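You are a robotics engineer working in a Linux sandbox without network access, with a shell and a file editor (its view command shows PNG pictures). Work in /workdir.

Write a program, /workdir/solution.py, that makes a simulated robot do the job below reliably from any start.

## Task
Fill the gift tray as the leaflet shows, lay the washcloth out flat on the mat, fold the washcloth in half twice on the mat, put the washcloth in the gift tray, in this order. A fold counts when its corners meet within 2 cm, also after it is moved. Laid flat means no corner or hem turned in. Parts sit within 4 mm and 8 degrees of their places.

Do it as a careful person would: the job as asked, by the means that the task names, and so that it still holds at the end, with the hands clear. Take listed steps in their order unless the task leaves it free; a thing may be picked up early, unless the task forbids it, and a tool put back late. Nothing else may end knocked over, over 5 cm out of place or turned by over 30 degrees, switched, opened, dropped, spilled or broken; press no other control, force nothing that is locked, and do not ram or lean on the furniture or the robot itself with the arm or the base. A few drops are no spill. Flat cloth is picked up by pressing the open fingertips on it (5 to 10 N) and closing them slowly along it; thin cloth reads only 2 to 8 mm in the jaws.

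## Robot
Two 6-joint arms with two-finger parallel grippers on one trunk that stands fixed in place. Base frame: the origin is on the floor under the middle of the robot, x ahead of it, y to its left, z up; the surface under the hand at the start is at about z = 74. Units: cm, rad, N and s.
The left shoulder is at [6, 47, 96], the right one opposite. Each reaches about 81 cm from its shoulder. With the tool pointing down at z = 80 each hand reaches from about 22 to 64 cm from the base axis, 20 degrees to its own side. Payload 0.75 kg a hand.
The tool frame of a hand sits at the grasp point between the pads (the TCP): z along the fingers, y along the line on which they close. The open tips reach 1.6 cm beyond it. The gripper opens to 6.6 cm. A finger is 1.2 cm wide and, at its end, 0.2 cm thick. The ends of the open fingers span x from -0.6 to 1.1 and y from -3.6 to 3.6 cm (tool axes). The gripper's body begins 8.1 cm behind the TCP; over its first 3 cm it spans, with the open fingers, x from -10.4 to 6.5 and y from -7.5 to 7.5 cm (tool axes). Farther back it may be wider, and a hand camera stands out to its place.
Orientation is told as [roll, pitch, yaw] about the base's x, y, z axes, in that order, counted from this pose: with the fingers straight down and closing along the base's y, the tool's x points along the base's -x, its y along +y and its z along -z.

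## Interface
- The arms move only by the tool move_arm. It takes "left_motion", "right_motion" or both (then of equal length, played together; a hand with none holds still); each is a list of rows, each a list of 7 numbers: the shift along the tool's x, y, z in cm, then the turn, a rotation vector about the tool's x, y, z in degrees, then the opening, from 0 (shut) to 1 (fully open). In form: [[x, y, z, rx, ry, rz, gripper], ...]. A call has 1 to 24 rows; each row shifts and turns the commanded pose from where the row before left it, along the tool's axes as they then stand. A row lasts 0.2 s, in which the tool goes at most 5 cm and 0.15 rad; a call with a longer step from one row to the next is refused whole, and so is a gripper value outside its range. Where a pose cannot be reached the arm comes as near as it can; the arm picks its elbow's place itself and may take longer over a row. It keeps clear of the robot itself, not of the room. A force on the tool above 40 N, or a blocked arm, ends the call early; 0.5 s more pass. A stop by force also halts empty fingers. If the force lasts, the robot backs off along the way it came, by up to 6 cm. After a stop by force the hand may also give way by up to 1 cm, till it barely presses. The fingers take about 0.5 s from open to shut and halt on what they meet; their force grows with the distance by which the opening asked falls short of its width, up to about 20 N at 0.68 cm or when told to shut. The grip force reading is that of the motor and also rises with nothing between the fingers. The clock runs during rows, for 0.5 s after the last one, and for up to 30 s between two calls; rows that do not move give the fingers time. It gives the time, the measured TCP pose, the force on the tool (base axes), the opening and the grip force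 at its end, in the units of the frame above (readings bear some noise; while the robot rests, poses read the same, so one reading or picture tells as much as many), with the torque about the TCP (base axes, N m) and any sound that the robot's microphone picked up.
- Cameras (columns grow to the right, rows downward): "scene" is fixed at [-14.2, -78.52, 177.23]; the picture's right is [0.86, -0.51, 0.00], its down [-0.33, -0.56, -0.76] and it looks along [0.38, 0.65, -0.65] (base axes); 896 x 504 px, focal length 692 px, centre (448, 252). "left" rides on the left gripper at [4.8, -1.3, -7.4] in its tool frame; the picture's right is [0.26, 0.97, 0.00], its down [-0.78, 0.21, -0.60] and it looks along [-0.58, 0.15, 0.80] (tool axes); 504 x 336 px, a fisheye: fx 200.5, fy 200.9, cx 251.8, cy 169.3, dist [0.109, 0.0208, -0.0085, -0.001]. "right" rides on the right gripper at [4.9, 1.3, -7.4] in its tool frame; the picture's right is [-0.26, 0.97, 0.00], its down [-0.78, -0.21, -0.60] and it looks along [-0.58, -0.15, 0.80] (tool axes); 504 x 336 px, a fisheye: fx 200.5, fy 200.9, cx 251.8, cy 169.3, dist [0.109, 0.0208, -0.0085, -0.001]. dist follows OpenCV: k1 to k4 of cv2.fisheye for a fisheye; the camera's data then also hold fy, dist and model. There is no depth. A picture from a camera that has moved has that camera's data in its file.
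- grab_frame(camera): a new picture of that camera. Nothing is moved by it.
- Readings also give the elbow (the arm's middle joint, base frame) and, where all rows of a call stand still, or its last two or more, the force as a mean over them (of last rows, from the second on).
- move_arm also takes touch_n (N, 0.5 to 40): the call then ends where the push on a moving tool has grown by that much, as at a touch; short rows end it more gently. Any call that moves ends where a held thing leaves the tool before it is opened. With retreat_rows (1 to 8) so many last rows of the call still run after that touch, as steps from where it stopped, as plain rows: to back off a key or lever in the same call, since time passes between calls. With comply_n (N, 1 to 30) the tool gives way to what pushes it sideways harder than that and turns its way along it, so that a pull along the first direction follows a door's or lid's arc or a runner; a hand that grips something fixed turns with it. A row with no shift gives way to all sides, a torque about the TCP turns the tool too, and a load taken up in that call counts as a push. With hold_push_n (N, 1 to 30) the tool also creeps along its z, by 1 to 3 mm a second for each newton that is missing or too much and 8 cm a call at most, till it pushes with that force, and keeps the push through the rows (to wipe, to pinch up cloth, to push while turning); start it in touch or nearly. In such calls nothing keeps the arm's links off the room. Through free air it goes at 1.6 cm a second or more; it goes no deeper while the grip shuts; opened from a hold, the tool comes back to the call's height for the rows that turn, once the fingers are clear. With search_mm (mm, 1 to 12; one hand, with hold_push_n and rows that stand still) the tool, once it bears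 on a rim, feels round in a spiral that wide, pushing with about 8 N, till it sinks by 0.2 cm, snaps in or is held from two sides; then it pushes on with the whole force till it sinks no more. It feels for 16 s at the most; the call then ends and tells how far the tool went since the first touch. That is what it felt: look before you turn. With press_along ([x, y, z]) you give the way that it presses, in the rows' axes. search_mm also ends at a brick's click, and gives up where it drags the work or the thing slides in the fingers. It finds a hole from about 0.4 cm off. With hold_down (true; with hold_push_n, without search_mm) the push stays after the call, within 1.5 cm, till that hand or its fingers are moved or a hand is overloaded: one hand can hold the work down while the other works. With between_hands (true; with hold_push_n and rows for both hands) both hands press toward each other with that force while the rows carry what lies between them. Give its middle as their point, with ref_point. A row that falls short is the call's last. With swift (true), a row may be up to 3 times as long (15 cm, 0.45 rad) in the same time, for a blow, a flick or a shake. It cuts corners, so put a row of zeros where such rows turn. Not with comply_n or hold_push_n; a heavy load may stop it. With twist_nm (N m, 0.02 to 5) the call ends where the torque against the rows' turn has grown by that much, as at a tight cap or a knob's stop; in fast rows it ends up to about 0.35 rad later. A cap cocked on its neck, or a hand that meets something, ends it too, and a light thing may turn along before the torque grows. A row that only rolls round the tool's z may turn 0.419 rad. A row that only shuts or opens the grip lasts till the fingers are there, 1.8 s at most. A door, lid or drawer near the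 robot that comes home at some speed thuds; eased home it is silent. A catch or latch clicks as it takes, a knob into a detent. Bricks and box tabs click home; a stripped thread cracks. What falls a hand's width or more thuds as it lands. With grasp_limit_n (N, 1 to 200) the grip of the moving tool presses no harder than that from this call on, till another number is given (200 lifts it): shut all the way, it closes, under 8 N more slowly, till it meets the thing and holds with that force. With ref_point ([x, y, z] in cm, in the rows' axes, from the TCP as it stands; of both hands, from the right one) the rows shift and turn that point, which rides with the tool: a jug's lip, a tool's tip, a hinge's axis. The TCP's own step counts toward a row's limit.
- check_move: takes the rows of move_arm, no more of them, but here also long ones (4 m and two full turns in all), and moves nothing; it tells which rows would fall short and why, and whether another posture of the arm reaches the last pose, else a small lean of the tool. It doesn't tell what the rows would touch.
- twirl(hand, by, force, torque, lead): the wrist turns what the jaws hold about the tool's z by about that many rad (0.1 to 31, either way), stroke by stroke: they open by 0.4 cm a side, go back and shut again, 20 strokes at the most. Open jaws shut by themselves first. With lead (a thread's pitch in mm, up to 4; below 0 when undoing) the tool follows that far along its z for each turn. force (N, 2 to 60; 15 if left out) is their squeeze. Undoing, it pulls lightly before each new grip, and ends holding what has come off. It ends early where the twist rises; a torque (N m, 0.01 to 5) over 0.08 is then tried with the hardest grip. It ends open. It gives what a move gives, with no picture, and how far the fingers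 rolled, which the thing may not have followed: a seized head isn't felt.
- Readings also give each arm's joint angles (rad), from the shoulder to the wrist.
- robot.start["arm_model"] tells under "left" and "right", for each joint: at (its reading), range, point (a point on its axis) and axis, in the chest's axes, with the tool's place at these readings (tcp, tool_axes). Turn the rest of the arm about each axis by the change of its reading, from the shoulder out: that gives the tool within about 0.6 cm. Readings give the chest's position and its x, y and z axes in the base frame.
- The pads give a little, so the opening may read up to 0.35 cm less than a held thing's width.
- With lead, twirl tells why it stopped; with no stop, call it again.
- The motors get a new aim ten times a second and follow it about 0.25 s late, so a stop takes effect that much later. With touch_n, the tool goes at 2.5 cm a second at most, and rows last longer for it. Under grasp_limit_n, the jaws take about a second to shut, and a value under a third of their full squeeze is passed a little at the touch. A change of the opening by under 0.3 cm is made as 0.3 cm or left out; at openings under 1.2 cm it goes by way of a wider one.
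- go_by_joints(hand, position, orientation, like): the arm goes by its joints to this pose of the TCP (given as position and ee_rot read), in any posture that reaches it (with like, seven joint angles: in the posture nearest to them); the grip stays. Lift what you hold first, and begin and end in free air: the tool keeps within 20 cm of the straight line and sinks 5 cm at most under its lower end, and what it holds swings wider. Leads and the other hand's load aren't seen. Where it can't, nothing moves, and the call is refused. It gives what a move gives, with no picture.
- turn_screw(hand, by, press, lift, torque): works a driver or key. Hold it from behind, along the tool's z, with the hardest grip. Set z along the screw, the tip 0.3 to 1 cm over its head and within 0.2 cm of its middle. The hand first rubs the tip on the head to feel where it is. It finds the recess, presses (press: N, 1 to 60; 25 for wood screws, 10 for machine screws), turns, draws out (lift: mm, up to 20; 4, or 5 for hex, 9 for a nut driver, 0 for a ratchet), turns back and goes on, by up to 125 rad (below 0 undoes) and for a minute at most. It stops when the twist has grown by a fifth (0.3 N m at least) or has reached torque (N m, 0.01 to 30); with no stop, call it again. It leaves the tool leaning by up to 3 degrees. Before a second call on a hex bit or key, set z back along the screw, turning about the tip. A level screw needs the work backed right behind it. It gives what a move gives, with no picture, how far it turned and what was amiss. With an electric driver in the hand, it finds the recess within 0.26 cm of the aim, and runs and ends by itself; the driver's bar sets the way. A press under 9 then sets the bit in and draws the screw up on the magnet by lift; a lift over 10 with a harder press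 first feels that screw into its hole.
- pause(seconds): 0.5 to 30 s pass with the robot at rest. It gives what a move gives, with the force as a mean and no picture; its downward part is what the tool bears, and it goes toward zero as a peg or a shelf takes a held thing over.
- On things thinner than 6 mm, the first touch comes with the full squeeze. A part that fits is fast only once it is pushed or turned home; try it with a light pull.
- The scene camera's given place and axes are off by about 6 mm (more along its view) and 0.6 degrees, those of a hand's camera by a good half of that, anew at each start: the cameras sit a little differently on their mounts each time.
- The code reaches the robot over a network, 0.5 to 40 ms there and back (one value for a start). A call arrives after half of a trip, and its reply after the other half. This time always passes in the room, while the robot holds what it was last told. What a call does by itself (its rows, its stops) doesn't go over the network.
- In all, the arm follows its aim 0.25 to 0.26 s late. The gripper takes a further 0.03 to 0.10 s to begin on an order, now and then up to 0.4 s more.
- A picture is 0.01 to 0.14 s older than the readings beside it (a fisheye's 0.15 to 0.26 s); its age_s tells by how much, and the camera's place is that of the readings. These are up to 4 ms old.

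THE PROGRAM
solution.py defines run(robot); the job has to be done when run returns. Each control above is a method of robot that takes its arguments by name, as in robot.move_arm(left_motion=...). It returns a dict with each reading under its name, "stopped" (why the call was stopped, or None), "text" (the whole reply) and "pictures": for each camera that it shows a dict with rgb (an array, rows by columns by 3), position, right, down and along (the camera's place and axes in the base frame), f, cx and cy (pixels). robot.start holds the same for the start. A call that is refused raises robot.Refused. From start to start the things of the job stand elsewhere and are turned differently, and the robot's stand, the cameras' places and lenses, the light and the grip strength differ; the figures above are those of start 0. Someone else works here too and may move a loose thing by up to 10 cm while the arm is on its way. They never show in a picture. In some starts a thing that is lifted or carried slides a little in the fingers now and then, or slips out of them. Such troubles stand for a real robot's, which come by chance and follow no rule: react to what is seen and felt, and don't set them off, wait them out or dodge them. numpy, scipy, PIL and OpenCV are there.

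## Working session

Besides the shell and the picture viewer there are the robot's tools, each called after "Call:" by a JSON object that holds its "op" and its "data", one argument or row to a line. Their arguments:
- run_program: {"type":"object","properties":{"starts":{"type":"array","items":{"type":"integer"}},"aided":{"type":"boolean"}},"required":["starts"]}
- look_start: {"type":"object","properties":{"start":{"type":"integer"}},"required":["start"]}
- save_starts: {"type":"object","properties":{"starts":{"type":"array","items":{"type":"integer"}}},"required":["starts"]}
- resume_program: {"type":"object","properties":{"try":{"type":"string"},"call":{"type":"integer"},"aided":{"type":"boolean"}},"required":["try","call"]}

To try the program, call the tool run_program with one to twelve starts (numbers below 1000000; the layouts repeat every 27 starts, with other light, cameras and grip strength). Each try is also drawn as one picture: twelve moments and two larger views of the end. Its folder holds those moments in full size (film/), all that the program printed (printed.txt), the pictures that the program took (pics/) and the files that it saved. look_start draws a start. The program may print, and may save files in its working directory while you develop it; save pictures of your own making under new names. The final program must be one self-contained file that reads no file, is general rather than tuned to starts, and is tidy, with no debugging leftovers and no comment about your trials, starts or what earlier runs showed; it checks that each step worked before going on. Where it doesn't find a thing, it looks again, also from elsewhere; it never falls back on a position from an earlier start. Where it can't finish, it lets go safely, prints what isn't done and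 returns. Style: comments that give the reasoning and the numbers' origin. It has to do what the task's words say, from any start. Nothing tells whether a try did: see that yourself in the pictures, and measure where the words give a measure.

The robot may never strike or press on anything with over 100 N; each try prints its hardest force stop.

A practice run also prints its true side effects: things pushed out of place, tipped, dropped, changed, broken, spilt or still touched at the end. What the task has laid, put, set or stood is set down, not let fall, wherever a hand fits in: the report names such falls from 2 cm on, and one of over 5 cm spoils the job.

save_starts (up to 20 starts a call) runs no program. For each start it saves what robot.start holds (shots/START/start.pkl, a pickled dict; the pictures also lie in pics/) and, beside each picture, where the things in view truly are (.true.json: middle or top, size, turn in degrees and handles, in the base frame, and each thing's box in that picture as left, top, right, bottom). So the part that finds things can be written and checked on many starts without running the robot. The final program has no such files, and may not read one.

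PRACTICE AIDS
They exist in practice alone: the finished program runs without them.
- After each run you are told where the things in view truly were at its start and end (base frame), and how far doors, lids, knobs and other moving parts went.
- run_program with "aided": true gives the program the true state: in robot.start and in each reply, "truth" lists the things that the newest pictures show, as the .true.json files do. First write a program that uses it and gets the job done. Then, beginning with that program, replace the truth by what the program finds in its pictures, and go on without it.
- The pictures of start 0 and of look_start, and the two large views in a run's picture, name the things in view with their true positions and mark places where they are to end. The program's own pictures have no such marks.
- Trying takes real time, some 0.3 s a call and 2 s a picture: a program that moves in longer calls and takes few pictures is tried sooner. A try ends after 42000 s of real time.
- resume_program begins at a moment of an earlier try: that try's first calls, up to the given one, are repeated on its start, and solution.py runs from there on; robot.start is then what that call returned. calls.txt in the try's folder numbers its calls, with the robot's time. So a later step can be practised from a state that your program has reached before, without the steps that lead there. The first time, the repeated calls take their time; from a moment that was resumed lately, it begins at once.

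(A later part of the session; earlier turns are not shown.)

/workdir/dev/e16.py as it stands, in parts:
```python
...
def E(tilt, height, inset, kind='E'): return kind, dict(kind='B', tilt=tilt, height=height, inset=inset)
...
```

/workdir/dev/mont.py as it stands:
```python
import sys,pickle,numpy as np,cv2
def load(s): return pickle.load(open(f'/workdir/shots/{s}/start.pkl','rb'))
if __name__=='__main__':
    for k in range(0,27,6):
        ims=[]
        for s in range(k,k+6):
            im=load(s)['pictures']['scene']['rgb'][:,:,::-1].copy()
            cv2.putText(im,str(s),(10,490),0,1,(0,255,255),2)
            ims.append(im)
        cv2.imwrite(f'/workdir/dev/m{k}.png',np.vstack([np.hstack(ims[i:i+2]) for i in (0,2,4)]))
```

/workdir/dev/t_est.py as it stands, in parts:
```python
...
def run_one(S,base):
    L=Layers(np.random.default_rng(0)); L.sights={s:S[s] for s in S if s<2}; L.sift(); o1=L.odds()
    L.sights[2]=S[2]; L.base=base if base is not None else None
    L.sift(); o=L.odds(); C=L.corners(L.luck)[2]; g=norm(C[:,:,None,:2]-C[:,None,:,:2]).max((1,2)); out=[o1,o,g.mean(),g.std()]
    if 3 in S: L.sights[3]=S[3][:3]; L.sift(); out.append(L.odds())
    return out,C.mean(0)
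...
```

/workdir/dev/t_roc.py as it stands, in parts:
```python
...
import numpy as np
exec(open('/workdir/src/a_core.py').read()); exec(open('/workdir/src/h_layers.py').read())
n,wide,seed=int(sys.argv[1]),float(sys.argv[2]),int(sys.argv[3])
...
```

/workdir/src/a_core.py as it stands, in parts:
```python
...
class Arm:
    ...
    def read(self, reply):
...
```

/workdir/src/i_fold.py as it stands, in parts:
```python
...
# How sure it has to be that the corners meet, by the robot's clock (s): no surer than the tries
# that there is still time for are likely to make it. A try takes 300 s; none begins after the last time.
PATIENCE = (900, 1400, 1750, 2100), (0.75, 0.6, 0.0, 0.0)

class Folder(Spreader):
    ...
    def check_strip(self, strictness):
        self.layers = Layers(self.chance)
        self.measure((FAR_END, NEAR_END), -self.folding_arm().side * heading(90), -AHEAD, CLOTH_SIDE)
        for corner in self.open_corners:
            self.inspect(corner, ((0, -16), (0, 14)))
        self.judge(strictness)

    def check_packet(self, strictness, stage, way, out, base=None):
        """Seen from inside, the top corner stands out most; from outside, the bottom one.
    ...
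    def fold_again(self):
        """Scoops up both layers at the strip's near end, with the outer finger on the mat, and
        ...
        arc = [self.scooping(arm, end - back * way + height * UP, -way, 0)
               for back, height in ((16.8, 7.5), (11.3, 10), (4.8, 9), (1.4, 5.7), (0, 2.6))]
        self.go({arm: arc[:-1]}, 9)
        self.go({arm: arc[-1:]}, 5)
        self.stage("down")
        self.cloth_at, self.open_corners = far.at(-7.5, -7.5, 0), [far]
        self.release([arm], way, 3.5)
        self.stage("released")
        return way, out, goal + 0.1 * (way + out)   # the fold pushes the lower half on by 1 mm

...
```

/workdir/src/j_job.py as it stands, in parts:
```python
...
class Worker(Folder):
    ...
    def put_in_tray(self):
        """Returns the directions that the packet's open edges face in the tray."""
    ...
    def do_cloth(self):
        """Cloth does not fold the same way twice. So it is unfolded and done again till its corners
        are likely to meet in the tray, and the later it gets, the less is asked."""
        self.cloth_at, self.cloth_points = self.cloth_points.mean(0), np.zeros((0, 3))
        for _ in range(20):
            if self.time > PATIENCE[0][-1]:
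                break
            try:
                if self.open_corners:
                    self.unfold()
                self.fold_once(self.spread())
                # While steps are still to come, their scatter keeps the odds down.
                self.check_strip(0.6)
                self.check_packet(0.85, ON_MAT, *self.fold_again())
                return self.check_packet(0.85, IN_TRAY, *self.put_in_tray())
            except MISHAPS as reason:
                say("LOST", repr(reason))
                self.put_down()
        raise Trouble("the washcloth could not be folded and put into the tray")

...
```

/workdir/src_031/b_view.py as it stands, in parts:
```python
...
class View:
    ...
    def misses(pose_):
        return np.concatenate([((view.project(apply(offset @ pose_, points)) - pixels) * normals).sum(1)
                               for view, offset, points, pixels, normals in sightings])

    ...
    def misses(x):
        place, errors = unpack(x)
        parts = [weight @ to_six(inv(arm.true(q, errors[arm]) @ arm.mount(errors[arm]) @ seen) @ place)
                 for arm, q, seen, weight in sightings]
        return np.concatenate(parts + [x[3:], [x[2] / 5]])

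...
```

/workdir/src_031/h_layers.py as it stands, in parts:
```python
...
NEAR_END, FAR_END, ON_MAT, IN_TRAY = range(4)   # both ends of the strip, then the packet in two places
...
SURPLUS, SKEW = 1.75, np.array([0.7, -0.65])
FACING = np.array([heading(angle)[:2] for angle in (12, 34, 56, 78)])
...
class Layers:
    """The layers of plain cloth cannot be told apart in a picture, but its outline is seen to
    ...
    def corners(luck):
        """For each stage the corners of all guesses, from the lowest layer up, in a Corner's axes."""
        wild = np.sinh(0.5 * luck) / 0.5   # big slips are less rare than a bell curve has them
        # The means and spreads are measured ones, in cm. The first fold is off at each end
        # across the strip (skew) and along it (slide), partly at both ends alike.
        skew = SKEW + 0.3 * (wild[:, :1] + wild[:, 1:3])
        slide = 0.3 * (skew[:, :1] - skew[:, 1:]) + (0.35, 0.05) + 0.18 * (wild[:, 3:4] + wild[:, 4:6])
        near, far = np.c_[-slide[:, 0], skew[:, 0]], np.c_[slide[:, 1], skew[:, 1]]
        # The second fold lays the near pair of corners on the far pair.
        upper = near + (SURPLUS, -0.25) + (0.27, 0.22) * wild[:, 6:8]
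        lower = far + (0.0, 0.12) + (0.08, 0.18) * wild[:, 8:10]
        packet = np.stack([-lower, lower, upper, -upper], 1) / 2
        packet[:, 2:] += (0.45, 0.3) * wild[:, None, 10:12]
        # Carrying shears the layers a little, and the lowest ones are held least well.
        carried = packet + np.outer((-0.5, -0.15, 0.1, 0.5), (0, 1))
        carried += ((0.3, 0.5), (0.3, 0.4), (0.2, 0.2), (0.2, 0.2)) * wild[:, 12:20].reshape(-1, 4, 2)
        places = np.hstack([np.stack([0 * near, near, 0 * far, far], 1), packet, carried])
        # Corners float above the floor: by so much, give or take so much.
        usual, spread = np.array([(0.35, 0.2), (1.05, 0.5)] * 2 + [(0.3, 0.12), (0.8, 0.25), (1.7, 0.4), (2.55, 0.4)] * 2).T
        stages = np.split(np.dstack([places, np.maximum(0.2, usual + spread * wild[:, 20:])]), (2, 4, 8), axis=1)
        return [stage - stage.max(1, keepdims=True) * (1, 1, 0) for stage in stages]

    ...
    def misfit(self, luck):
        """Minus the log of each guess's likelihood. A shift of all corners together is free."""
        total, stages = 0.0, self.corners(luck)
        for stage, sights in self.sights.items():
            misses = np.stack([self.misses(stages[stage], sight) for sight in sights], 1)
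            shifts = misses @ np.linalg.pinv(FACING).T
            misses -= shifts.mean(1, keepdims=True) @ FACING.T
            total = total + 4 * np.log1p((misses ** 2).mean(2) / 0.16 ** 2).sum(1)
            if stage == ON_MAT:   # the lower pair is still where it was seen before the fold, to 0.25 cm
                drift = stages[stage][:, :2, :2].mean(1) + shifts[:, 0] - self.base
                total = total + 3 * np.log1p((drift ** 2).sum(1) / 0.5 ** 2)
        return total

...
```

```bash
cd /workdir; cat > /tmp/t.py <<'EOF'
__name__='x'
exec(open('/workdir/dev/t_est.py').read())
A=[];E=[]
for d in D:
    P=d['P'][None]; M=np.stack([Layers.misses(P,s)[0] for s in d['S'][2]]); sh=M@np.linalg.pinv(FACING).T
    if len(sh)==5: E.append(sh-sh.mean(0))
    if d['base'] is None: continue
    r=d['P'][:2,:2].mean(0)+sh[0]-d['base']; r2=d['P'][:2,:2].mean(0)+sh.mean(0)-d['base']; A.append(np.r_[r,r2])
    print(d['run'][-3:],r,r2,'shifts',*[s for s in sh-sh.mean(0)])
print(np.mean(A,0),np.std(A,0)); print(np.mean(E,0).ravel(),np.std(E,0).ravel(),len(E))
H=np.array([d['P'][:,2] for d in D]); print(H.mean(0),H.std(0))
EOF
python3 /tmp/t.py
```

```text
460 [-0.32  0.18] [-0.26  0.14] shifts [-0.07  0.04] [0.13 0.06] [-0.32 -0.36] [0.11 0.13] [0.15 0.13]
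460 [0.01 0.02] [ 0.06 -0.06] shifts [-0.05  0.08] [0.02 0.  ] [-0.37 -0.26] [0.07 0.13] [0.33 0.05]
460 [-0.25  0.05] [-0.15  0.  ] shifts [-0.11  0.05] [0.03 0.13] [-0.43 -0.44] [0.14 0.2 ] [0.38 0.06]
461 [-0.07  0.04] [-0.06  0.17] shifts [-0.01 -0.13] [0.05 0.18] [-0.05 -0.01] [ 0.01 -0.05]
464 [-0.07  0.13] [0.11 0.23] shifts [-0.18 -0.1 ] [0.25 0.01] [0.05 0.24] [-0.04 -0.11] [-0.08 -0.04]
464 [ 0.01 -0.14] [ 0.05 -0.02] shifts [-0.04 -0.12] [0.16 0.08] [-0.15  0.05] [ 0.05 -0.04] [-0.01  0.03]
467 [-0.09 -0.07] [-0.03  0.01] shifts [-0.06 -0.08] [0.04 0.17] [-0.   -0.05] [-0.06  0.01] [ 0.09 -0.06]
467 [-0.07  0.03] [0.24 0.1 ] shifts [-0.3  -0.07] [-0.12  0.21] [0.61 0.08] [-0.18 -0.08] [-0.01 -0.13]
467 [-0.08  0.05] [-0.04  0.05] shifts [-0.04 -0.  ] [-0.33  0.1 ] [-0.15  0.02] [ 0.21 -0.03] [ 0.32 -0.08]
469 [-0.63  0.  ] [-0.3   0.07] shifts [-0.33 -0.07] [-0.    0.15] [ 0.  -0.3] [0.04 0.11] [0.28 0.11]
469 [-0.12 -0.27] [-0.01 -0.28] shifts [-0.11  0.01] [-0.07  0.1 ] [ 0.2  -0.07] [-0.03 -0.04] [ 0.02 -0.  ]
483 [-0.18  0.08] [-0.11  0.13] shifts [-0.07 -0.06] [-0.08  0.11] [-0.04 -0.03] [0.08 0.03] [ 0.11 -0.05]
483 [-0.17  0.19] [-0.25  0.43] shifts [ 0.08 -0.24] [ 0.06 -0.06] [-0.1   0.94] [-0.06 -0.35] [ 0.03 -0.29]
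483 [ 0.04 -0.01] [0.04 0.05] shifts [-0.01 -0.05] [ 0.21 -0.06] [-0.19  0.21] [-0.06 -0.06] [ 0.05 -0.03]
[-0.14  0.02 -0.05  0.07] [0.17 0.12 0.15 0.15]
[-0.11 -0.07  0.04  0.09 -0.01  0.06 -0.01 -0.03  0.1  -0.05] [0.11 0.1  0.14 0.12 0.25 0.36 0.11 0.14 0.15 0.14] 20
[0.35 0.82 1.5  2.78] [0.15 0.3  0.61 0.5 ]
```

```bash
cd /workdir; python3 - <<'EOF'
def sub(f,a,b):
    s=open('src/'+f).read(); assert s.count(a)==1,(f,a,s.count(a)); open('src/'+f,'w').write(s.replace(a,b))
sub('i_fold.py',"goal + 0.1 * (way + out)   # the fold pushes the lower half on by 1 mm","goal + 0.1 * out   # the fold pushes the lower half out by 1 mm")
sub('h_layers.py','(1.7, 0.4), (2.55, 0.4)','(1.5, 0.5), (2.75, 0.45)')
sub('h_layers.py','to 0.25 cm','to 0.2 cm')
sub('h_layers.py','/ 0.5 ** 2)','/ 0.38 ** 2)')
sub('h_layers.py','(-0.5, -0.15, 0.1, 0.5)','(-0.25, -0.1, 0.1, 0.25)')
sub('h_layers.py','((0.3, 0.5), (0.3, 0.4), (0.2, 0.2), (0.2, 0.2))','((0.2, 0.4), (0.2, 0.3), (0.15, 0.2), (0.15, 0.2))')
sub('h_layers.py','upper = near + (SURPLUS, -0.25) + (0.27, 0.22) * wild[:, 6:8]','upper = near + (SURPLUS, -0.1) + (0.27, 0.3) * wild[:, 6:8]')
sub('h_layers.py','(0.45, 0.3) * wild[:, None, 10:12]','(0.5, 0.3) * wild[:, None, 10:12]')
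EOF
sed -i "s/L.base=base if base is not None else None/L.base=base-(0.1,0)/" dev/t_est.py; python3 dev/t_est.py
```

```text
31467 gap 1.25 after 0.00 - old 0.89 now [0.72 0.98 1.22 0.19] err [ 0.1 -0.   0.1 -0.2 -0.2  0.  -0.1  0.1]
31467 gap 1.43 after 0.00 - old 0.81 now [0.41 0.89 1.39 0.37] err [ 0.  -0.   0.   0.  -0.1  0.   0.1 -0. ]
31469 gap 1.49 after 1.79 N old 0.74 now [0.29 0.85 1.33 0.33 0.85] err [ 0.2  0.   0.3  0.7 -0.2 -0.2 -0.2 -0.6]
31483 gap 1.50 after 1.60 N old 0.92 now [0.74 0.92 1.31 0.36] err [ 0.  -0.1  0.  -0.2  0.  -0.1 -0.   0.4]
31469 gap 1.51 after 1.68 F old 0.84 now [0.77 0.98 0.86 0.3  0.9 ] err [-0.3 -0.1  0.7 -0.  -0.5 -0.   0.1  0.1]
31483 gap 1.60 after 1.70 F old 0.47 now [0.79 0.54 1.8  0.28] err [ 0.3  0.1  0.2  0.4  0.1 -0.4 -0.6 -0.1]
31467 gap 1.65 after 0.00 - old 0.76 now [0.3  0.81 1.56 0.31] err [ 0.1 -0.  -0.1  0.1 -0.1  0.1  0.2 -0.2]
31483 gap 1.66 after 2.94 N old 0.54 now [0.48 0.71 1.55 0.24] err [ 0.2 -0.2  0.   0.1 -0.1 -0.  -0.   0.1]
31460 gap 1.80 after 1.81 F old 0.74 now [0.77 0.79 1.54 0.22] err [ 0.1 -0.1  0.1  0.  -0.3 -0.1  0.1  0.1]
31464 gap 1.84 after 1.77 F old 0.78 now [0.81 0.82 1.43 0.26] err [-0.   0.2 -0.1  0.  -0.1 -0.3  0.2  0.1]
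31460 gap 1.90 after 2.21 N old 0.55 now [0.76 0.53 1.74 0.28 0.65] err [ 0.1 -0.1  0.   0.  -0.1 -0.  -0.   0.1]
31464 gap 1.94 after 3.52 N old 0.64 now [0.72 0.54 1.77 0.29] err [ 0.2 -0.1  0.1  0.1 -0.2 -0.2 -0.2  0.2]
31460 gap 2.04 after 2.09 F old 0.56 now [0.34 0.6  1.71 0.33 0.62] err [ 0.5  0.   0.6  0.1 -0.5  0.2 -0.5 -0.3]
31461 gap 2.26 after 2.21 N old 0.43 now [0.45 0.44 1.76 0.31] err [ 0.  -0.  -0.1 -0.   0.6 -0.4 -0.5  0.5]
```

```bash
cd /workdir; python3 - <<'EOF'
def sub(f,a,b):
    s=open('src/'+f).read(); assert s.count(a)==1,(f,a,s.count(a)); open('src/'+f,'w').write(s.replace(a,b))
sub('i_fold.py','PATIENCE = (900, 1400, 1750, 2100), (0.75, 0.6, 0.0, 0.0)','PATIENCE = (900, 1200, 1520, 1750, 2050), (0.77, 0.72, 0.62, 0.0, 0.0)')
sub('i_fold.py','A try takes 300 s','A try takes 330 s')
sub('j_job.py','''                # While steps are still to come, their scatter keeps the odds down.
                self.check_strip(0.6)
                self.check_packet(0.85, ON_MAT, *self.fold_again())
                return self.check_packet(0.85, IN_TRAY, *self.put_in_tray())''','''                # The packet on the mat tells most. The other two looks are for gross faults.
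                self.check_strip(0.25)
                self.check_packet(1.0, ON_MAT, *self.fold_again())
                return self.check_packet(0.7, IN_TRAY, *self.put_in_tray())''')
EOF
cat src/b_view.py src/c_shapes.py
```

```text
# ---------------------------------------------------------------------------
# Pictures
# ---------------------------------------------------------------------------

def finger_solids(width, margin=0.0):
    """Convex hulls of both fingers in the tool frame, as half spaces
    (normal, offset): a taper and the knuckle, fitted to their outlines."""
    solids = []
    for side in (1, -1):
        gap = width / 2
        taper = [[0, -side, 0, -gap], [0, 0, 1, TIP], [1, 0, 0.11, 1.4], [-1, 0, 0.13, 0.65],
                 [0, side, 0.38, gap + 0.86], [0, 0, -1, 7]]
        knuckle = [[0, -side, 0, -gap - 0.5], [0, side, 0, gap + 3.9], [0, 0, 1, -3.0],
                   [1, 0, -0.28, 2.97], [-1, 0, 0, 2.2], [0, 0, -1, 9]]
        solids += [np.array(solid, float) + [0, 0, 0, margin] for solid in (taper, knuckle)]
    return solids


def entry(origin, directions, solid):
    """How far rays go till they enter a convex solid (inf where they miss it)."""
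    rate = directions @ solid[:, :3].T
    t = (solid[:, 3] - solid[:, :3] @ origin) / np.where(np.abs(rate) < 1e-9, 1e-9, rate)
    near, far = np.where(rate < 0, t, 0).max(-1), np.where(rate >= 0, t, np.inf).min(-1)
    return np.where(near < far, near, np.inf)


def sample(image, pixels):
    """Bilinear values at an array of (column, row); zero outside the image."""
    flat = np.float32(pixels).reshape(-1, 2)
    padded = np.pad(flat, ((0, -len(flat) % 1024 + 1024), (0, 0))).reshape(-1, 1024, 2)
    values = cv2.remap(np.float32(image), padded, None, cv2.INTER_LINEAR)
    return values.reshape(-1, *image.shape[2:])[:len(flat)].reshape(pixels.shape[:-1] + image.shape[2:])


def disc(radius):
    return cv2.getStructuringElement(cv2.MORPH_ELLIPSE, (2 * radius + 1,) * 2)


class View:
    """One picture of a hand's fisheye camera and where it was taken from."""

    def __init__(self, picture, camera, arm):
        self.rgb = np.float32(picture["rgb"])
        self.focal = np.array([picture["f"], picture["fy"]])
        self.centre = np.array([picture["cx"], picture["cy"]])
        self.bend = np.r_[picture["dist"][::-1], 1.0]
        self.camera, self.arm, self.q, self.tool = camera, arm, arm.q.copy(), arm.tool
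        rows, columns = self.rgb.shape[:2]
        self.pixels = np.stack(np.meshgrid(np.arange(columns), np.arange(rows)), -1)
        # Usable pixels: inside the lens circle, above the gripper's rail (which
        # crosses the lowest 45 rows) and clear of the fingers.
        coarse = self.pixels[::2, ::2]
        mount = arm.mount()
        directions = self.own_rays(coarse) @ mount[:3, :3].T
        fingers = np.any([np.isfinite(entry(mount[:3, 3], directions, solid))
                          for solid in finger_solids(arm.width, 0.08)], axis=0)
        self.fingers = cv2.resize(np.uint8(fingers), (columns, rows), interpolation=cv2.INTER_NEAREST) > 0
        self.lens = (norm(self.pixels - self.centre) < 245) & (self.pixels[..., 1] < rows - 45)
        self.clear = self.lens & ~self.fingers

    @property
    def eye(self):
        return self.camera[:3, 3]

    def own_rays(self, pixels):
        flat = (np.asarray(pixels, float) - self.centre) / self.focal
        bent = angle = np.maximum(norm(flat), 1e-9)
        for _ in range(10):
            angle = bent / np.polyval(self.bend, np.minimum(angle, 1.4) ** 2)
        return np.concatenate([flat * (np.sin(angle) / bent)[..., None], np.cos(angle)[..., None]], -1)

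    def rays(self, pixels):
        return self.own_rays(pixels) @ self.camera[:3, :3].T

    def project(self, points):
        local = apply(inv(self.camera), points)
        off_axis = np.maximum(norm(local[..., :2]), 1e-9)
        angle = np.arctan2(off_axis, local[..., 2])
        bent = angle * np.polyval(self.bend, np.minimum(angle, 1.4) ** 2)
        return self.centre + self.focal * local[..., :2] * (bent / off_axis)[..., None]

    def on_level(self, pixels, z):
        """Where the pixels' rays meet the height z (far off if they never do)."""
        rays = self.rays(pixels)
        return self.eye + rays * ((z - self.eye[2]) / np.minimum(rays[..., 2], -1e-3))[..., None]

    def at(self, image, points):
        return sample(image, self.project(points))

    def find_table_colour(self):
        """The table is the commonest bright hue within the arms' reach."""
        floor = self.on_level(self.pixels, TABLE)
        near = self.clear & (np.abs(floor[..., 0] - 42) < 22) & (np.abs(floor[..., 1]) < 60)
        colours = cv2.blur(self.rgb, (5, 5))[near] + 1
        colours = colours[colours[:, 1] > 1.04 * colours[:, 0]]
        greenness = colours[:, 1] ** 2 / (colours[:, 0] * colours[:, 2])
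        return np.median(colours[greenness > np.percentile(greenness, 90) ** 0.7], axis=0)

    def balance(self, table_colour):
        """Takes out the camera's cast by the table's colour. In logs of red/green and
        blue/green, grey then lies at (0.18, 0.12) and each colour on a ray from it."""
        self.smooth = cv2.GaussianBlur(self.rgb, (0, 0), 0.8)
        logs = np.log((self.smooth + 2) / (table_colour + 2))
        red, blue = logs[..., 0] - logs[..., 1] - 0.18, logs[..., 2] - logs[..., 1] - 0.12
        # In a bright picture red is the first to clip; it may then be up to 30 % higher.
        clipped = (self.smooth[..., 0] > 250) & (self.smooth[..., 2] < 225)
        red = red + np.log([1.0, 1.15, 1.3], dtype=np.float32)[:, None, None] * clipped
        self.hue, self.chroma, self.light = np.degrees(np.arctan2(blue, red)), np.hypot(red, blue), logs[..., 1]
        self.masks = {}

    def mask(self, colour):
        if colour not in self.masks:
            hue, spread, weakest, strongest, darkest, lightest = COLOURS[colour]
            fits = (np.abs(wrap(self.hue - hue)) <= spread) & (self.chroma >= weakest) & (self.chroma < strongest)
            fits = fits.any(0) & (self.light > darkest) & (self.light < lightest)
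            if colour == "white":   # where red has clipped, pale wood differs from white only in blue
                fits = np.where(self.smooth[..., 0] > 250, self.smooth[..., 2] > 248, fits)
            self.masks[colour] = (self.with_sheen(fits) if colour == "cloth" else fits) & self.clear
        return self.masks[colour]

    def with_sheen(self, cloth):
        """Adds the pale patches that a lamp leaves on the cloth, and the white streaks between them.
        Their chroma lies between that of paper and that of walnut. The cloth's blurred rim is left out."""
        pale = (np.abs(self.hue[0] + 24) < 22) & (np.abs(self.chroma[0] - 0.19) < 0.09) & (self.light > -0.35) & ~cloth
        pale, solid = (cv2.morphologyEx(np.uint8(image), cv2.MORPH_OPEN, disc(size)) for image, size in ((pale, 1), (cloth, 3)))
        joined = cv2.morphologyEx(pale | solid, cv2.MORPH_CLOSE, disc(7)) & (cloth | (self.light > -0.35) & ~self.mask("table"))
        labels = cv2.connectedComponents(joined)[1]
        return cloth | np.isin(labels, labels[(solid & joined) > 0]) & (cv2.dilate(pale, disc(7)) > 0)

    def moved_to(self, tool):
        """This picture's frame at another pose of the hand, to foresee what it would show."""
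        view = copy.copy(self)
        view.tool, view.camera = tool, tool @ self.arm.mount()
        return view


# Hue and its spread, then the ranges of chroma and of light (log, against the
# table), measured on the things in bright and dim light.
COLOURS = {
    "table": (-146, 30, 0.11, 0.4, -0.75, 9),
    "mat": (140, 35, 0.05, 0.4, -9, -0.2),
    "cloth": (-18, 14, 0.24, 9, -1.5, 9),
    "walnut": (-43, 10, 0.26, 9, -1.9, 0),
    "wood": (-67, 15, 0.1, 0.5, -1.0, 9),
    "any wood": (-57, 25, 0.1, 9, -1.9, 9),   # the tray with the insert in it
    "yellow": (-86, 16, 0.36, 9, -0.8, 9),
    "purple": (58, 16, 0.18, 9, -1.2, 9),
    "pink": (15, 18, 0.13, 9, -0.8, 9),
    "blue": (160, 16, 0.25, 9, -0.9, 9),
    "white": (0, 180, 0, 0.1, -0.35, 9),
}


# ---------------------------------------------------------------------------
# Fitting shapes to the edges in pictures
# ---------------------------------------------------------------------------

def polyline(corners, spacing=0.25, closed=True):
    """Points along a polygon, each with its tangent, clear of the corners."""
    corners = np.array(corners, float)
    ends = np.roll(corners, -1, axis=0) if closed else corners[1:]
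    parts = []
    for a, b in zip(corners, ends):
        count = max(2, int(norm(b - a) / spacing))
        shares = (np.arange(count) + 0.75) / (count + 0.5)
        parts.append(np.c_[a + shares[:, None] * (b - a), np.tile(unit(b - a), (count, 1))])
    return np.vstack(parts)


def rectangle(x, y, length, width, z):
    """Corners, anticlockwise from above."""
    return np.array([[x + i * length / 2, y + j * width / 2, z] for i, j in ((-1, -1), (1, -1), (1, 1), (-1, 1))])


def find_edges(view, M, edges, image, reach, kind="step", least=3.0):
    """Looks across model edges for the image's own. Returns the model points
    that found one, with its pixel and normal.

    kind: "step" is any change of colour, "drop" a fall from an edge's left to
    its right, "ridge" a thin bright line.
    """
    pixels = view.project(apply(M, edges[:, :3]))
    along = unit(view.project(apply(M, edges[:, :3] + 0.02 * edges[:, 3:6])) - pixels)
    across = np.c_[-along[:, 1], along[:, 0]]
    offsets = np.arange(-np.ceil(reach) - 2, np.ceil(reach) + 2.1, 0.5)
    grid = pixels[:, None] + across[:, None] * offsets[:, None]
    profile = sum(sample(image, grid + k * along[:, None]) for k in (-1, 0, 1)) / 3
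    clear = sample(view.clear, grid) > 0.99
    clear = clear[:, :-8] & clear[:, 4:-4] & clear[:, 8:]
    if kind == "ridge":
        score = profile[:, 4:-4] - np.maximum(profile[:, :-8], profile[:, 8:])
    else:
        score = profile[:, 2:-6] - profile[:, 6:-2]
        score = norm(score) if kind == "step" else score
    offsets = offsets[4:-4]
    peaks = (score[:, 1:-1] >= score[:, :-2]) & (score[:, 1:-1] > score[:, 2:]) & clear[:, 1:-1]
    # A near edge counts for more than a far one of the same strength.
    ranking = np.where(peaks, score[:, 1:-1] * np.exp(-(offsets[1:-1] / reach) ** 2), 0)
    best, rows = ranking.argmax(1) + 1, np.arange(len(edges))
    a, b, c = (score[rows, best + k] for k in (-1, 0, 1))
    found = (ranking.max(1, initial=0) > 0) & (b > least)
    offset = offsets[best] + 0.25 * (a - c) / np.minimum(a - 2 * b + c, -1e-6)
    return edges[found, :3], (pixels + across * offset[:, None])[found], across[found]


def fit_edges(sightings, M, prior, spread, scale):
    """Robust Gauss-Newton fit of the pose M to (view, offset, points, pixels,
    normals) sightings, held to a prior pose by the spreads of its six
    coordinates. Returns the pose, the misses in pixels and the information."""
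    def misses(pose_):
        return np.concatenate([((view.project(apply(offset @ pose_, points)) - pixels) * normals).sum(1)
                               for view, offset, points, pixels, normals in sightings])

    stiffness = np.diag(1 / np.square(spread))
    for _ in range(4):
        miss = misses(M)
        J = np.array([(misses(M @ from_six(step)) - miss) / 1e-4 for step in np.eye(6) * 1e-4]).T
        # Neighbouring points share their errors, so each counts as good to 1 px at best.
        weights = 1 / (1 + (miss / scale) ** 2) ** 2 / max(1.0, scale) ** 2
        information = (J.T * weights) @ J + stiffness
        M = M @ from_six(-np.linalg.solve(information, (J.T * weights) @ miss + stiffness @ to_six(inv(prior) @ M)))
    return M, misses(M), information


# ---------------------------------------------------------------------------
# The mat as a calibration target
# ---------------------------------------------------------------------------

MAT_HALF, MAT_TOP, MAT_PITCH = 19.0, TABLE + 0.2, 3.8   # 38 cm square, ruled in 9 x 9 cells
MAT_OUTLINE = polyline(rectangle(0, 0, 2 * MAT_HALF, 2 * MAT_HALF, 0), 0.5)
MAT_GRID = np.vstack([polyline(np.array([[k, -4.5, 0], [k, 4.5, 0]])[:, order] * MAT_PITCH, 0.5, False)
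                      for k in np.arange(-4.5, 5) for order in ([0, 1, 2], [1, 0, 2])])


def mat_guesses(view):
    """Poses of the mat from its colour, best first. An uncalibrated camera may be
    turned by 6 degrees about any axis, so such turns are tried as well."""
    votes = np.float32(view.mask("mat")) - view.mask("table")
    xs, ys = np.arange(-10.0, 100.0), np.arange(-70.0, 60.0)
    plane = np.stack([*np.meshgrid(xs, ys, indexing="ij"), np.full((len(xs), len(ys)), MAT_TOP)], -1)
    guesses = []
    for angles in itertools.product(np.radians([-5, 0, 5]), repeat=3):
        turn = pose(view.eye) @ pose(R=rot(angles)) @ pose(-view.eye)
        seen = view.at(votes, apply(turn, plane))
        inner, outer = (cv2.boxFilter(seen, -1, (n, n), normalize=False) for n in (38, 46))
        score = 2 * inner - outer
        i, j = np.unravel_index(score.argmax(), score.shape)
        guesses.append((score[i, j], turn @ pose((xs[i] - 0.5, ys[j] - 0.5, MAT_TOP))))
    return [M for _, M in sorted(guesses, key=lambda guess: -guess[0])]


def fit_mat(view, guess):
    """Pose of the mat by its outline and then its ruled lines; None if they don't fit."""
    mat, table = (cv2.GaussianBlur(np.float32(view.mask(kind)), (0, 0), 2) for kind in ("mat", "table"))
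    border = (mat - table) * (cv2.dilate(mat, disc(4)) > 0.5) * (cv2.dilate(table, disc(4)) > 0.5)
    grey, spread, M = view.smooth.mean(2), np.r_[[3.0] * 3, [0.1] * 3], guess
    for reach in (16, 10, 6, 3):
        found = find_edges(view, M, MAT_OUTLINE, np.clip(border, -0.7, 0.7), reach, "drop", 0.45)
        M = fit_edges([(view, np.eye(4), *found)], M, guess, spread, reach / 3)[0]
    for reach in (6, 4, 3, 2, 1.5):
        grid = MAT_GRID[view.at(cv2.dilate(mat, disc(2)), apply(M, MAT_GRID[:, :3])) > 0.5]
        if len(grid) < 200:
            return None
        found = find_edges(view, M, grid, grey, reach, "ridge", 1.5)
        M, miss, information = fit_edges([(view, np.eye(4), *found)], M, guess, spread, reach / 4)
    # Lines that don't fit agree by chance at a seventh of their points. They repeat,
    # so a fit that is one cell off shows only at the outline, half a cell each way.
    inside, outside = (apply(M, MAT_OUTLINE[:, :3] * share) for share in (0.88, 1.12))
    spills = (view.at(table, inside) > 0.7).sum() + (view.at(mat, outside) > 0.7).sum()
    if (np.abs(miss) < 0.4).sum() < max(150, 0.3 * len(grid)) or spills > 25:
        return None
    return M, information


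# How far an arm's errors may be from zero (rad and cm): the joint offsets, the
# camera's mount and the arm's base, after the figures given for the robot.
ERROR_SPREAD = np.r_[0.03, 0.02, 0.03, 0.08, 0.04, 0.04, [0.25] * 3, [0.005] * 3, [0.25] * 3, [0.006] * 3]


def adjust(arms, sightings, mat):
    """Fits both arms' errors and the mat's place to all sightings of the mat.
    Returns the place, and each sighting's miss in standard deviations."""
    def unpack(x):
        return upright(x[0], x[1], MAT_TOP, x[2]), dict(zip(arms, x[3:].reshape(2, -1) * ERROR_SPREAD))

    def misses(x):
        place, errors = unpack(x)
        parts = [weight @ to_six(inv(arm.true(q, errors[arm]) @ arm.mount(errors[arm]) @ seen) @ place)
                 for arm, q, seen, weight in sightings]
        return np.concatenate(parts + [x[3:], [x[2] / 5]])

    start = np.concatenate([mat[:2, 3], [yaw_of(mat)]] + [arm.errors / ERROR_SPREAD for arm in arms])
    fit = least_squares(misses, start, method="lm", xtol=1e-4, ftol=1e-4)
    mat, errors = unpack(fit.x)
    for arm in arms:
        arm.errors = errors[arm]
    return mat, norm(fit.fun[:6 * len(sightings)].reshape(-1, 6))


def sight_mat(view, mat):
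    """A sighting of the mat for `adjust`, or None."""
    for guess in itertools.chain([] if mat is None else [mat], mat_guesses(view)[:6]):
        fit = fit_mat(view, guess)
        if fit is not None:
            # Half a millimetre and a twentieth of a degree are left unexplained by the model.
            noise = np.linalg.inv(fit[1]) + np.diag(np.r_[[0.04] * 3, [0.001] * 3] ** 2)
            return view.arm, view.q, inv(view.camera) @ fit[0], np.linalg.cholesky(np.linalg.inv(noise)).T
    return None


def calibrate(body):
    """Looks at the mat from varied postures; returns its pose and the pictures."""
    # (x, distance to the side, z, yaw toward the middle, tilt, lean sideways):
    # between them they move every joint. The hands stay 30 cm apart. The last
    # three serve only where glare or things on the mat spoilt earlier pictures.
    postures = [(30, 22, 106, 15, 15, 0), (27, 16, 92, 40, 5, 20), (42, 16, 91, 110, 30, -15),
                (44, 30, 100, 130, 0, 0), (34, 32, 102, 70, 10, -15), (30, 26, 104, 20, 20, 10),
                (38, 17, 98, 60, 20, 0), (28, 18, 98, -10, 10, -10), (44, 18, 100, 150, 15, 10)]
    sightings, views, mat = [], [], None
    for x, aside, z, yaw, tilt, lean in postures:
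        middle = 0.0 if mat is None else np.clip(mat[1, 3], -12, 12)
        paths = {}
        for arm in body.arms:
            M = arm.reaching((x, middle + arm.side * aside, z), -arm.side * yaw, tilt)
            roll = rot(np.radians(arm.side * lean) * heading(arm.azimuth(M[:3, 3])))
            paths[arm] = [pose(M[:3, 3], roll @ M[:3, :3])]
        body.move_both(paths)
        for arm in body.arms:
            views.append(body.look(arm))
            sighting = sight_mat(views[-1], mat)
            if sighting is not None:
                sightings.append(sighting)
                mat, misses = adjust(body.arms, sightings, views[-1].camera @ sighting[2] if mat is None else mat)
                if misses.max() > 8:
                    del sightings[misses.argmax()]
                    mat, _ = adjust(body.arms, sightings, mat)
        fewest = min(sum(sighting[0] is arm for sighting in sightings) for arm in body.arms)
        if fewest >= 6:
            break
    if fewest < 3:
        raise Trouble("the mat was not seen well enough to calibrate the arms")
    for view in views:
        view.tool = view.arm.true(view.q)
        view.camera = view.tool @ view.arm.mount()
    return mat, views


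# ---------------------------------------------------------------------------
# The things' shapes, measured in close pictures. Each has its origin in the
# middle of its foot, x along its length.
# ---------------------------------------------------------------------------

def ring(x, y, radius, z, count=32):
    """Points of a circle, each with its tangent."""
    angles = np.arange(count) * 2 * np.pi / count
    cos, sin, zero = np.cos(angles), np.sin(angles), np.zeros(count)
    return np.c_[x + radius * cos, y + radius * sin, zero + z, -sin, cos, zero]


def lattice(low, high, spacing=0.6):
    axes = [np.linspace(a, b, int((b - a) / spacing) + 2) for a, b in zip(low, high)]
    return np.stack(np.meshgrid(*axes), -1).reshape(-1, 3)


def box_solid(low, high):
    return np.r_[np.c_[np.eye(3), high], np.c_[-np.eye(3), -np.array(low)]]


class Block:
    """A box-shaped part: its solid, points that fill it, its corners and edges."""

    def __init__(self, colour, length, width, height, x=0.0, y=0.0):
        foot, top = (rectangle(x, y, length, width, z) for z in (0.0, height))
        self.colour, self.corners = colour, np.r_[foot, top]
        self.solid, self.points = box_solid(foot[0], top[2]), lattice(foot[0], top[2])
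        self.lines = np.vstack([polyline(foot), polyline(top)] + [polyline(pair, closed=False) for pair in zip(foot, top)])

    def edges(self, eye):
        return self.lines


class Drum:
    """A round part; the edges of its sides depend on where it is seen from."""

    def __init__(self, colour, diameter, low, high):
        self.colour, self.radius, self.ends = colour, diameter / 2, (low, high)
        self.rims = np.vstack([ring(0, 0, self.radius, z) for z in self.ends])
        self.corners = self.rims[:, :3]
        sides = np.c_[ring(0, 0, 1, 0, 16)[:, :3], np.full(16, 0.98 * self.radius)]
        self.solid = np.r_[sides, [[0, 0, 1, high], [0, 0, -1, -low]]]
        self.points = np.vstack([ring(0, 0, radius, z, 16)[:, :3] for z in np.linspace(low, high, 8)
                                 for radius in (self.radius, self.radius / 2)])

    def edges(self, eye):
        half = np.degrees(np.arccos(min(1.0, self.radius / (norm(eye[:2]) + 1e-9))))
        feet = [self.radius * heading(bearing(eye) + turn) for turn in (half, -half)]
        return np.vstack([self.rims] + [polyline([foot + UP * z for z in self.ends], 0.2, False) for foot in feet])


class Shape:
    """`parts` are convex; `lines` are edges beyond (or, with own_edges off, in place
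    of) theirs. `period` is the turn after which it looks the same, 0 if round."""

    def __init__(self, name, parts, period, lines=(), own_edges=True, topples=False):
        self.name, self.parts, self.period = name, parts, period
        self.lines, self.own_edges = list(lines), own_edges
        self.points = np.vstack([part.points for part in parts])
        self.low, self.high = self.points.min(0), self.points.max(0)
        self.size, self.middle = self.high - self.low, (self.low + self.high) / 2
        # The ways in which it can rest, each with its middle over the origin.
        turns = [(0, 0, 0)] + [(0, 90, 0)] * topples + [(90, 0, 0)] * (topples and period > 0)
        self.stances = []
        for turn in turns:
            R = rot(np.radians(turn))
            self.stances.append(pose(UP * (np.abs(R) @ self.size)[2] / 2 - R @ self.middle, R))

    def edges(self, eye):
        return np.vstack([part.edges(eye) for part in self.parts if self.own_edges] + self.lines)


TRAY_FLOOR, TRAY_RIM, INSERT_TOP, POCKET_DEPTH = 0.5, 2.4, 3.0, 1.6
TRAY = Shape("tray", [Block("any wood", 21.2, 27.6, TRAY_FLOOR)]
             + [Block("any wood", 0.6, 27.6, TRAY_RIM, x=x) for x in (-10.3, 10.3)]
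             + [Block("any wood", 21.2, 0.6, TRAY_RIM, y=y) for y in (-13.5, 13.5)]
             + [Block("any wood", 0.6, 0.6, TRAY_RIM, x, 6.9) for x in (-9.7, 9.7)], 180, own_edges=False,
             lines=[polyline(rectangle(0, 0, *size), 0.4)
                    for size in ((21.2, 27.6, 0), (21.2, 27.6, TRAY_RIM), (20.0, 26.4, TRAY_RIM))])
CANDLE = Shape("candle", [Drum("purple", 4.2, 0, 5.0)], 0, topples=True)
BOTTLE = Shape("bottle", [Drum("pink", 3.2, 0, 5.5), Drum(None, 2.4, 6.0, 7.2)], 0, topples=True)
BALM = Shape("lip balm", [Drum("blue", 1.6, 0, 4.6), Drum("white", 1.7, 4.6, 6.4)], 0, topples=True)
SOAP = Shape("soap", [Block("yellow", 6.0, 2.2, 4.8)], 180, topples=True)
CARD = Shape("card", [Block("white", 6.0, 0.25, 7.0)], 180)
REST = Shape("card rest", [Block("wood", 7.4, 3.2, 2.6)], 180)
# Where the leaflet puts the parts: the insert behind the tray's two stops with
# its slot toward the end wall, and the gifts in the pockets of the insert.
BAY = pose((0, 10.2, TRAY_FLOOR))
POCKETS = {CARD: (-1.07, 1.65), SOAP: (-1.07, -1.0), CANDLE: (-7.16, 0.0), BOTTLE: (4.58, 0.0), BALM: (8.25, 0.0)}
INSERT = Shape("insert", [Block("walnut", 19.8, 5.8, INSERT_TOP)], 360, lines=[
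    polyline(rectangle(*POCKETS[CARD], 6.15, 0.35, INSERT_TOP)),
    polyline(rectangle(*POCKETS[SOAP], 6.15, 2.35, INSERT_TOP)),
    *(ring(*POCKETS[shape], radius, INSERT_TOP) for shape, radius in ((CANDLE, 2.175), (BOTTLE, 1.68), (BALM, 0.93)))])
SEATS = {shape: pose((*place, INSERT_TOP - POCKET_DEPTH)) for shape, place in POCKETS.items()} | {INSERT: BAY}
```

```bash
cd /workdir; cat dev/t_mock19.py; sed -n 1,200p dev/mock.py | cut -c1-220; grep -n "def say" -A8 dev/log.py
```

```text
"""Kinematic mock of the cloth loop: reach problems and exceptions."""
import sys,os,time; sys.path.insert(0,'/workdir/dev'); sys.path.insert(0,'/workdir'); os.chdir('/tmp')
import solution as S, numpy as np, traceback, cv2
from mock import Mock
Real=S.Outline
class Fake(Real):
    def __init__(s,poly):
        P=np.c_[poly,np.full(len(poly),74.45)]; P=np.r_[P,P[:1]]; L=np.r_[0,np.cumsum(S.norm(np.diff(P,axis=0)))]; m=np.arange(0,L[-1],S.CELL)
        s.points=S.gaussian_filter1d(np.array([np.interp(m,L,a) for a in P.T]).T,1.2,axis=0,mode='wrap'); s.real=np.ones(len(m),bool); s.middle=s.points.mean(0); s.area=cv2.contourArea(np.float32(poly))
def rect(c,a,b,yaw=0): return S.apply(S.upright(c[0],c[1],74.45,yaw),S.rectangle(0,0,a,b,0))
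_rep=S.report; S.print=lambda *a:None
args=sys.argv[1:]; V=os.environ.get('V')
S.Layers.sift=lambda s:None
for n in [int(a) for a in args] or S.ORDER:
    m=Mock(S,n); S.LOG=S.Logged(m); S.G=np.eye(4); p=S.Worker(S.LOG); p.mat=S.upright(*S.LOG.truth['mat']['top'],0); S.LIMIT=int(os.environ.get('LIMIT',480))
    for a in p.arms: a.lag=lambda q,w:np.zeros(6); a.lose_aim()
    T=p.things; T[S.TRAY].settle(S.tpose('tray'),None); 'card rest' in S.LOG.truth and T[S.REST].settle(S.tpose('card rest'),None)
    sh=p.tray_shift(); T[S.TRAY].settle(S.shifted(T[S.TRAY].pose,sh),None); T[S.INSERT].settle(S.tpose('insert'),None)
    T[S.INSERT].settle(T[S.TRAY].pose@S.BAY,T[S.TRAY])
    for g in S.GIFTS+(S.CARD,): T[g].settle(T[S.INSERT].pose@S.SEATS[g],T[S.INSERT])
    m.held={'left':1.2,'right':1.2}; ev=[f'mat {p.mat[0,3]:.0f},{p.mat[1,3]:.0f}']; t0=time.process_time()
    def look(a): a.view=S.View(m.start['pictures'][a.name],a.tool@a.mount(),a); a.view.balance(np.array([150.,180,150])); return a.view
    p.look=look; p.spot=lambda *a,**k:True; p.refit=lambda *a:True; p.seated=lambda *a:True
    p.find=lambda *a,**k:None; ts=p.tray_stayed; p.tray_stayed=lambda v:(ts(v),True)[1]; S.audit=lambda *a:None
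    st=dict(size=(29.7,29.7,9),at=None,C=np.zeros((4,3)))
    def poly():
        a,b,y=st['size']; return rect(p.cloth_at if st['at'] is None else st['at'],a,b,y)
    def outline(views,area,*a,**k):
        o=Fake(poly()[:,:2])
        if len(views)==1 and a: o.real=(views[0].at(views[0].clear,o.points)>0.99)
        return o
    S.Outline=outline
    def truth():
        P=poly(); S.LOG.truth['washcloth']['centre']=P.mean(0)
        if st['size'][1]<20: return P[np.argmax(P[:,:2]@(-1,-p.folding_arm().side))]+np.random.normal(0,0.3,(4,3)),0.25
        return P,1.0
    S.cloth_truth=truth
    S.LOG.truth['washcloth']=dict(corners=[[0,0,0]]*4,centre=[0,0,0]); m.tr[:]=[a for a in m.tr if a['name']!='washcloth']
    def report(tag,**k):
        if V and tag in('pressed','down','cshut','claid'): ev.append(f"{tag}:{k['lean']}{np.round(k['tip'][:2]).tolist()}")
        if tag=='inspect': ev.append(f"i{k['stage']}:{len(k['sights'])}")
        if tag=='hlook' or tag=='lifted' and st['size'][0]>20: st['size']=(15.3,29.8,0); st['at']=None
        if tag=='released': st['size']=(15.3,15.3,0)
        if tag=='cdone': ev.append(str(k['variant'])+':'+str(k['lean']))
        if tag=='cdone' and p.in_tray(p.cloth_at): st['size']=(15.3,15.3,S.yaw_of(T[S.TRAY].pose))
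        return _rep(tag,**k)
    S.report=report; S.true_gap=lambda *a:1.0
    sp=p.span; p.span=lambda:min(sp(),26.6); mb=p.move_both
    def move_both(paths,*a,**k):
        for arm,path in paths.items():
            for M in path:
                if p.clashes(M,S.hand_solids(3,0.1),p.obstacles()[p.obstacles()[:,2]>74.8]): ev.append(f'CLASH{arm.name[0]}{M[:3,3].round()}')
                if arm.meets_plate(M): ev.append(f'PLATE{arm.name[0]}{M[:3,3].round()}')
                if S.apply(M,S.HAND_CORNERS[S.HAND_CORNERS[:,2]<-2])[:,2].min()<74.8: ev.append('LOW')
        r=mb(paths,*a,**k)
        if p.hands_meet({}) and abs(p.left.tool[2,3]-p.right.tool[2,3])<20: ev.append(f'MEET{p.left.tool[:3,3].round()}{p.right.tool[:3,3].round()}')
        return r
    p.move_both=move_both
    def after(name,size):
        f=getattr(p,name)
        def g(*a,**k):
            st['at']=poly().mean(0); r=f(*a,**k); st['size']=size or st['size']; st['at']=None; ev.append(name.split('_')[-1]); return r
        setattr(p,name,g)
    after('fold_once',(15.3,29.8,0)); after('lay_from_one',(14,33,60)); after('lay_from_two',(29.7,29.7,1))
    p.cloth_points=rect(p.cloth_centre(),1,1); st['size']=(29.7,29.7,1)
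    try: S.cloth_main(p,n)
    except S.TimeUp: pass
    except Exception: ev.append(traceback.format_exc()[-500:])
    p.stand_clear()
    print(n,' '.join(ev).replace('.0',''),'t',round(m.t),'cpu',round(time.process_time()-t0),sorted({e[1]['text'][:70] for e in S.LOG.log if e[0]=='note' and e[1].get('text','')[:4] in('LOST','cann','shor')}),flush=True)
"""Kinematics-only stand-in for the robot: catches exceptions and reach problems offline."""
import sys; sys.path.insert(0,'/workdir/dev')
import numpy as np
from mont import load; from truth import truth
from scipy.spatial.transform import Rotation as Rot
class Mock:
    class Refused(Exception): pass
    def __init__(s,S,n):
        s.S=S; s.start=dict(load(n%27)); t=truth(n); s.tr=[dict(a,name=k.replace('_goal','')) for k,a in t.items()]; s.start['truth']=s.tr
        s.arms={h:S.Arm(h,s.start) for h in ('left','right')}; s.cmd={h:a.nominal(a.q) for h,a in s.arms.items()}; s.t=0; s.w={h:6.6 for h in s.arms}; s.hook=None; s.held={}
    def reply(s):
        r=dict(stopped=None,text='',time=s.t,truth=s.tr,pictures={})
        for h,a in s.arms.items():
            M=a.nominal(a.q); r[h+'_position']=M[:3,3].tolist(); r[h+'_ee_rot']=Rot.from_matrix(M[:3,:3]@s.S.DOWN_AXES).as_euler('xyz').tolist()
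            r[h+'_joint angles']=np.insert(a.q,2,0).tolist(); r[h+'_contact_force']=[0,0,0]; r[h+'_gripper_width']=max(s.w[h],s.held.get(h,0.4)); r[h+'_gripper_force']=10
        return r
    def move_arm(s,left_motion=None,right_motion=None,**k):
        for h,rows in (('left',left_motion),('right',right_motion)):
            if rows is None: continue
            assert 1<=len(rows)<=24; a=s.arms[h]; n=len(rows)
            for r in rows:
                assert np.linalg.norm(r[:3])<=5 and np.linalg.norm(np.radians(r[3:6]))<=0.15 or np.allclose(r[3:5],0),r
                s.cmd[h]=s.cmd[h]@s.S.from_six(np.r_[r[:3],np.radians(r[3:6])]); a.q=a.invert(s.cmd[h],a.q); s.w[h]=r[6]*6.6
                e=np.linalg.norm(s.S.to_six(s.S.inv(a.nominal(a.q))@s.cmd[h]))
                if e>0.1 or (a.q<a.range[:,0]).any() or (a.q>a.range[:,1]).any() or abs(a.q[3])>1.5 or a.q[4]<0.12: print('   !!',h,s.cmd[h][:3,3].round(),'e',round(e,2),a.q.round(2))
        s.t+=0.2*n+0.5; return s.reply()
    def pause(s,seconds): s.t+=seconds+0.5; return s.reply()
    def grab_frame(s,camera):
        if s.hook: s.hook(s)
        return dict(stopped=None,text='',truth=s.tr,pictures={})
35:def say(*a): LOG.note('say', text=' '.join(map(str, a)))
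36-def logged(main):
37-    def run(robot):
38-        global LOG
39-        LOG = Logged(robot); t0 = time.time()
40-        try: main(LOG)
41-        except Exception as e: LOG.note('say', text=traceback.format_exc()); print('EXC', repr(e))
42-        finally:
43-            LOG.save(); print('sim', LOG.time, 'real', round(time.time() - t0), 'cpu', round(time.process_time()))
```

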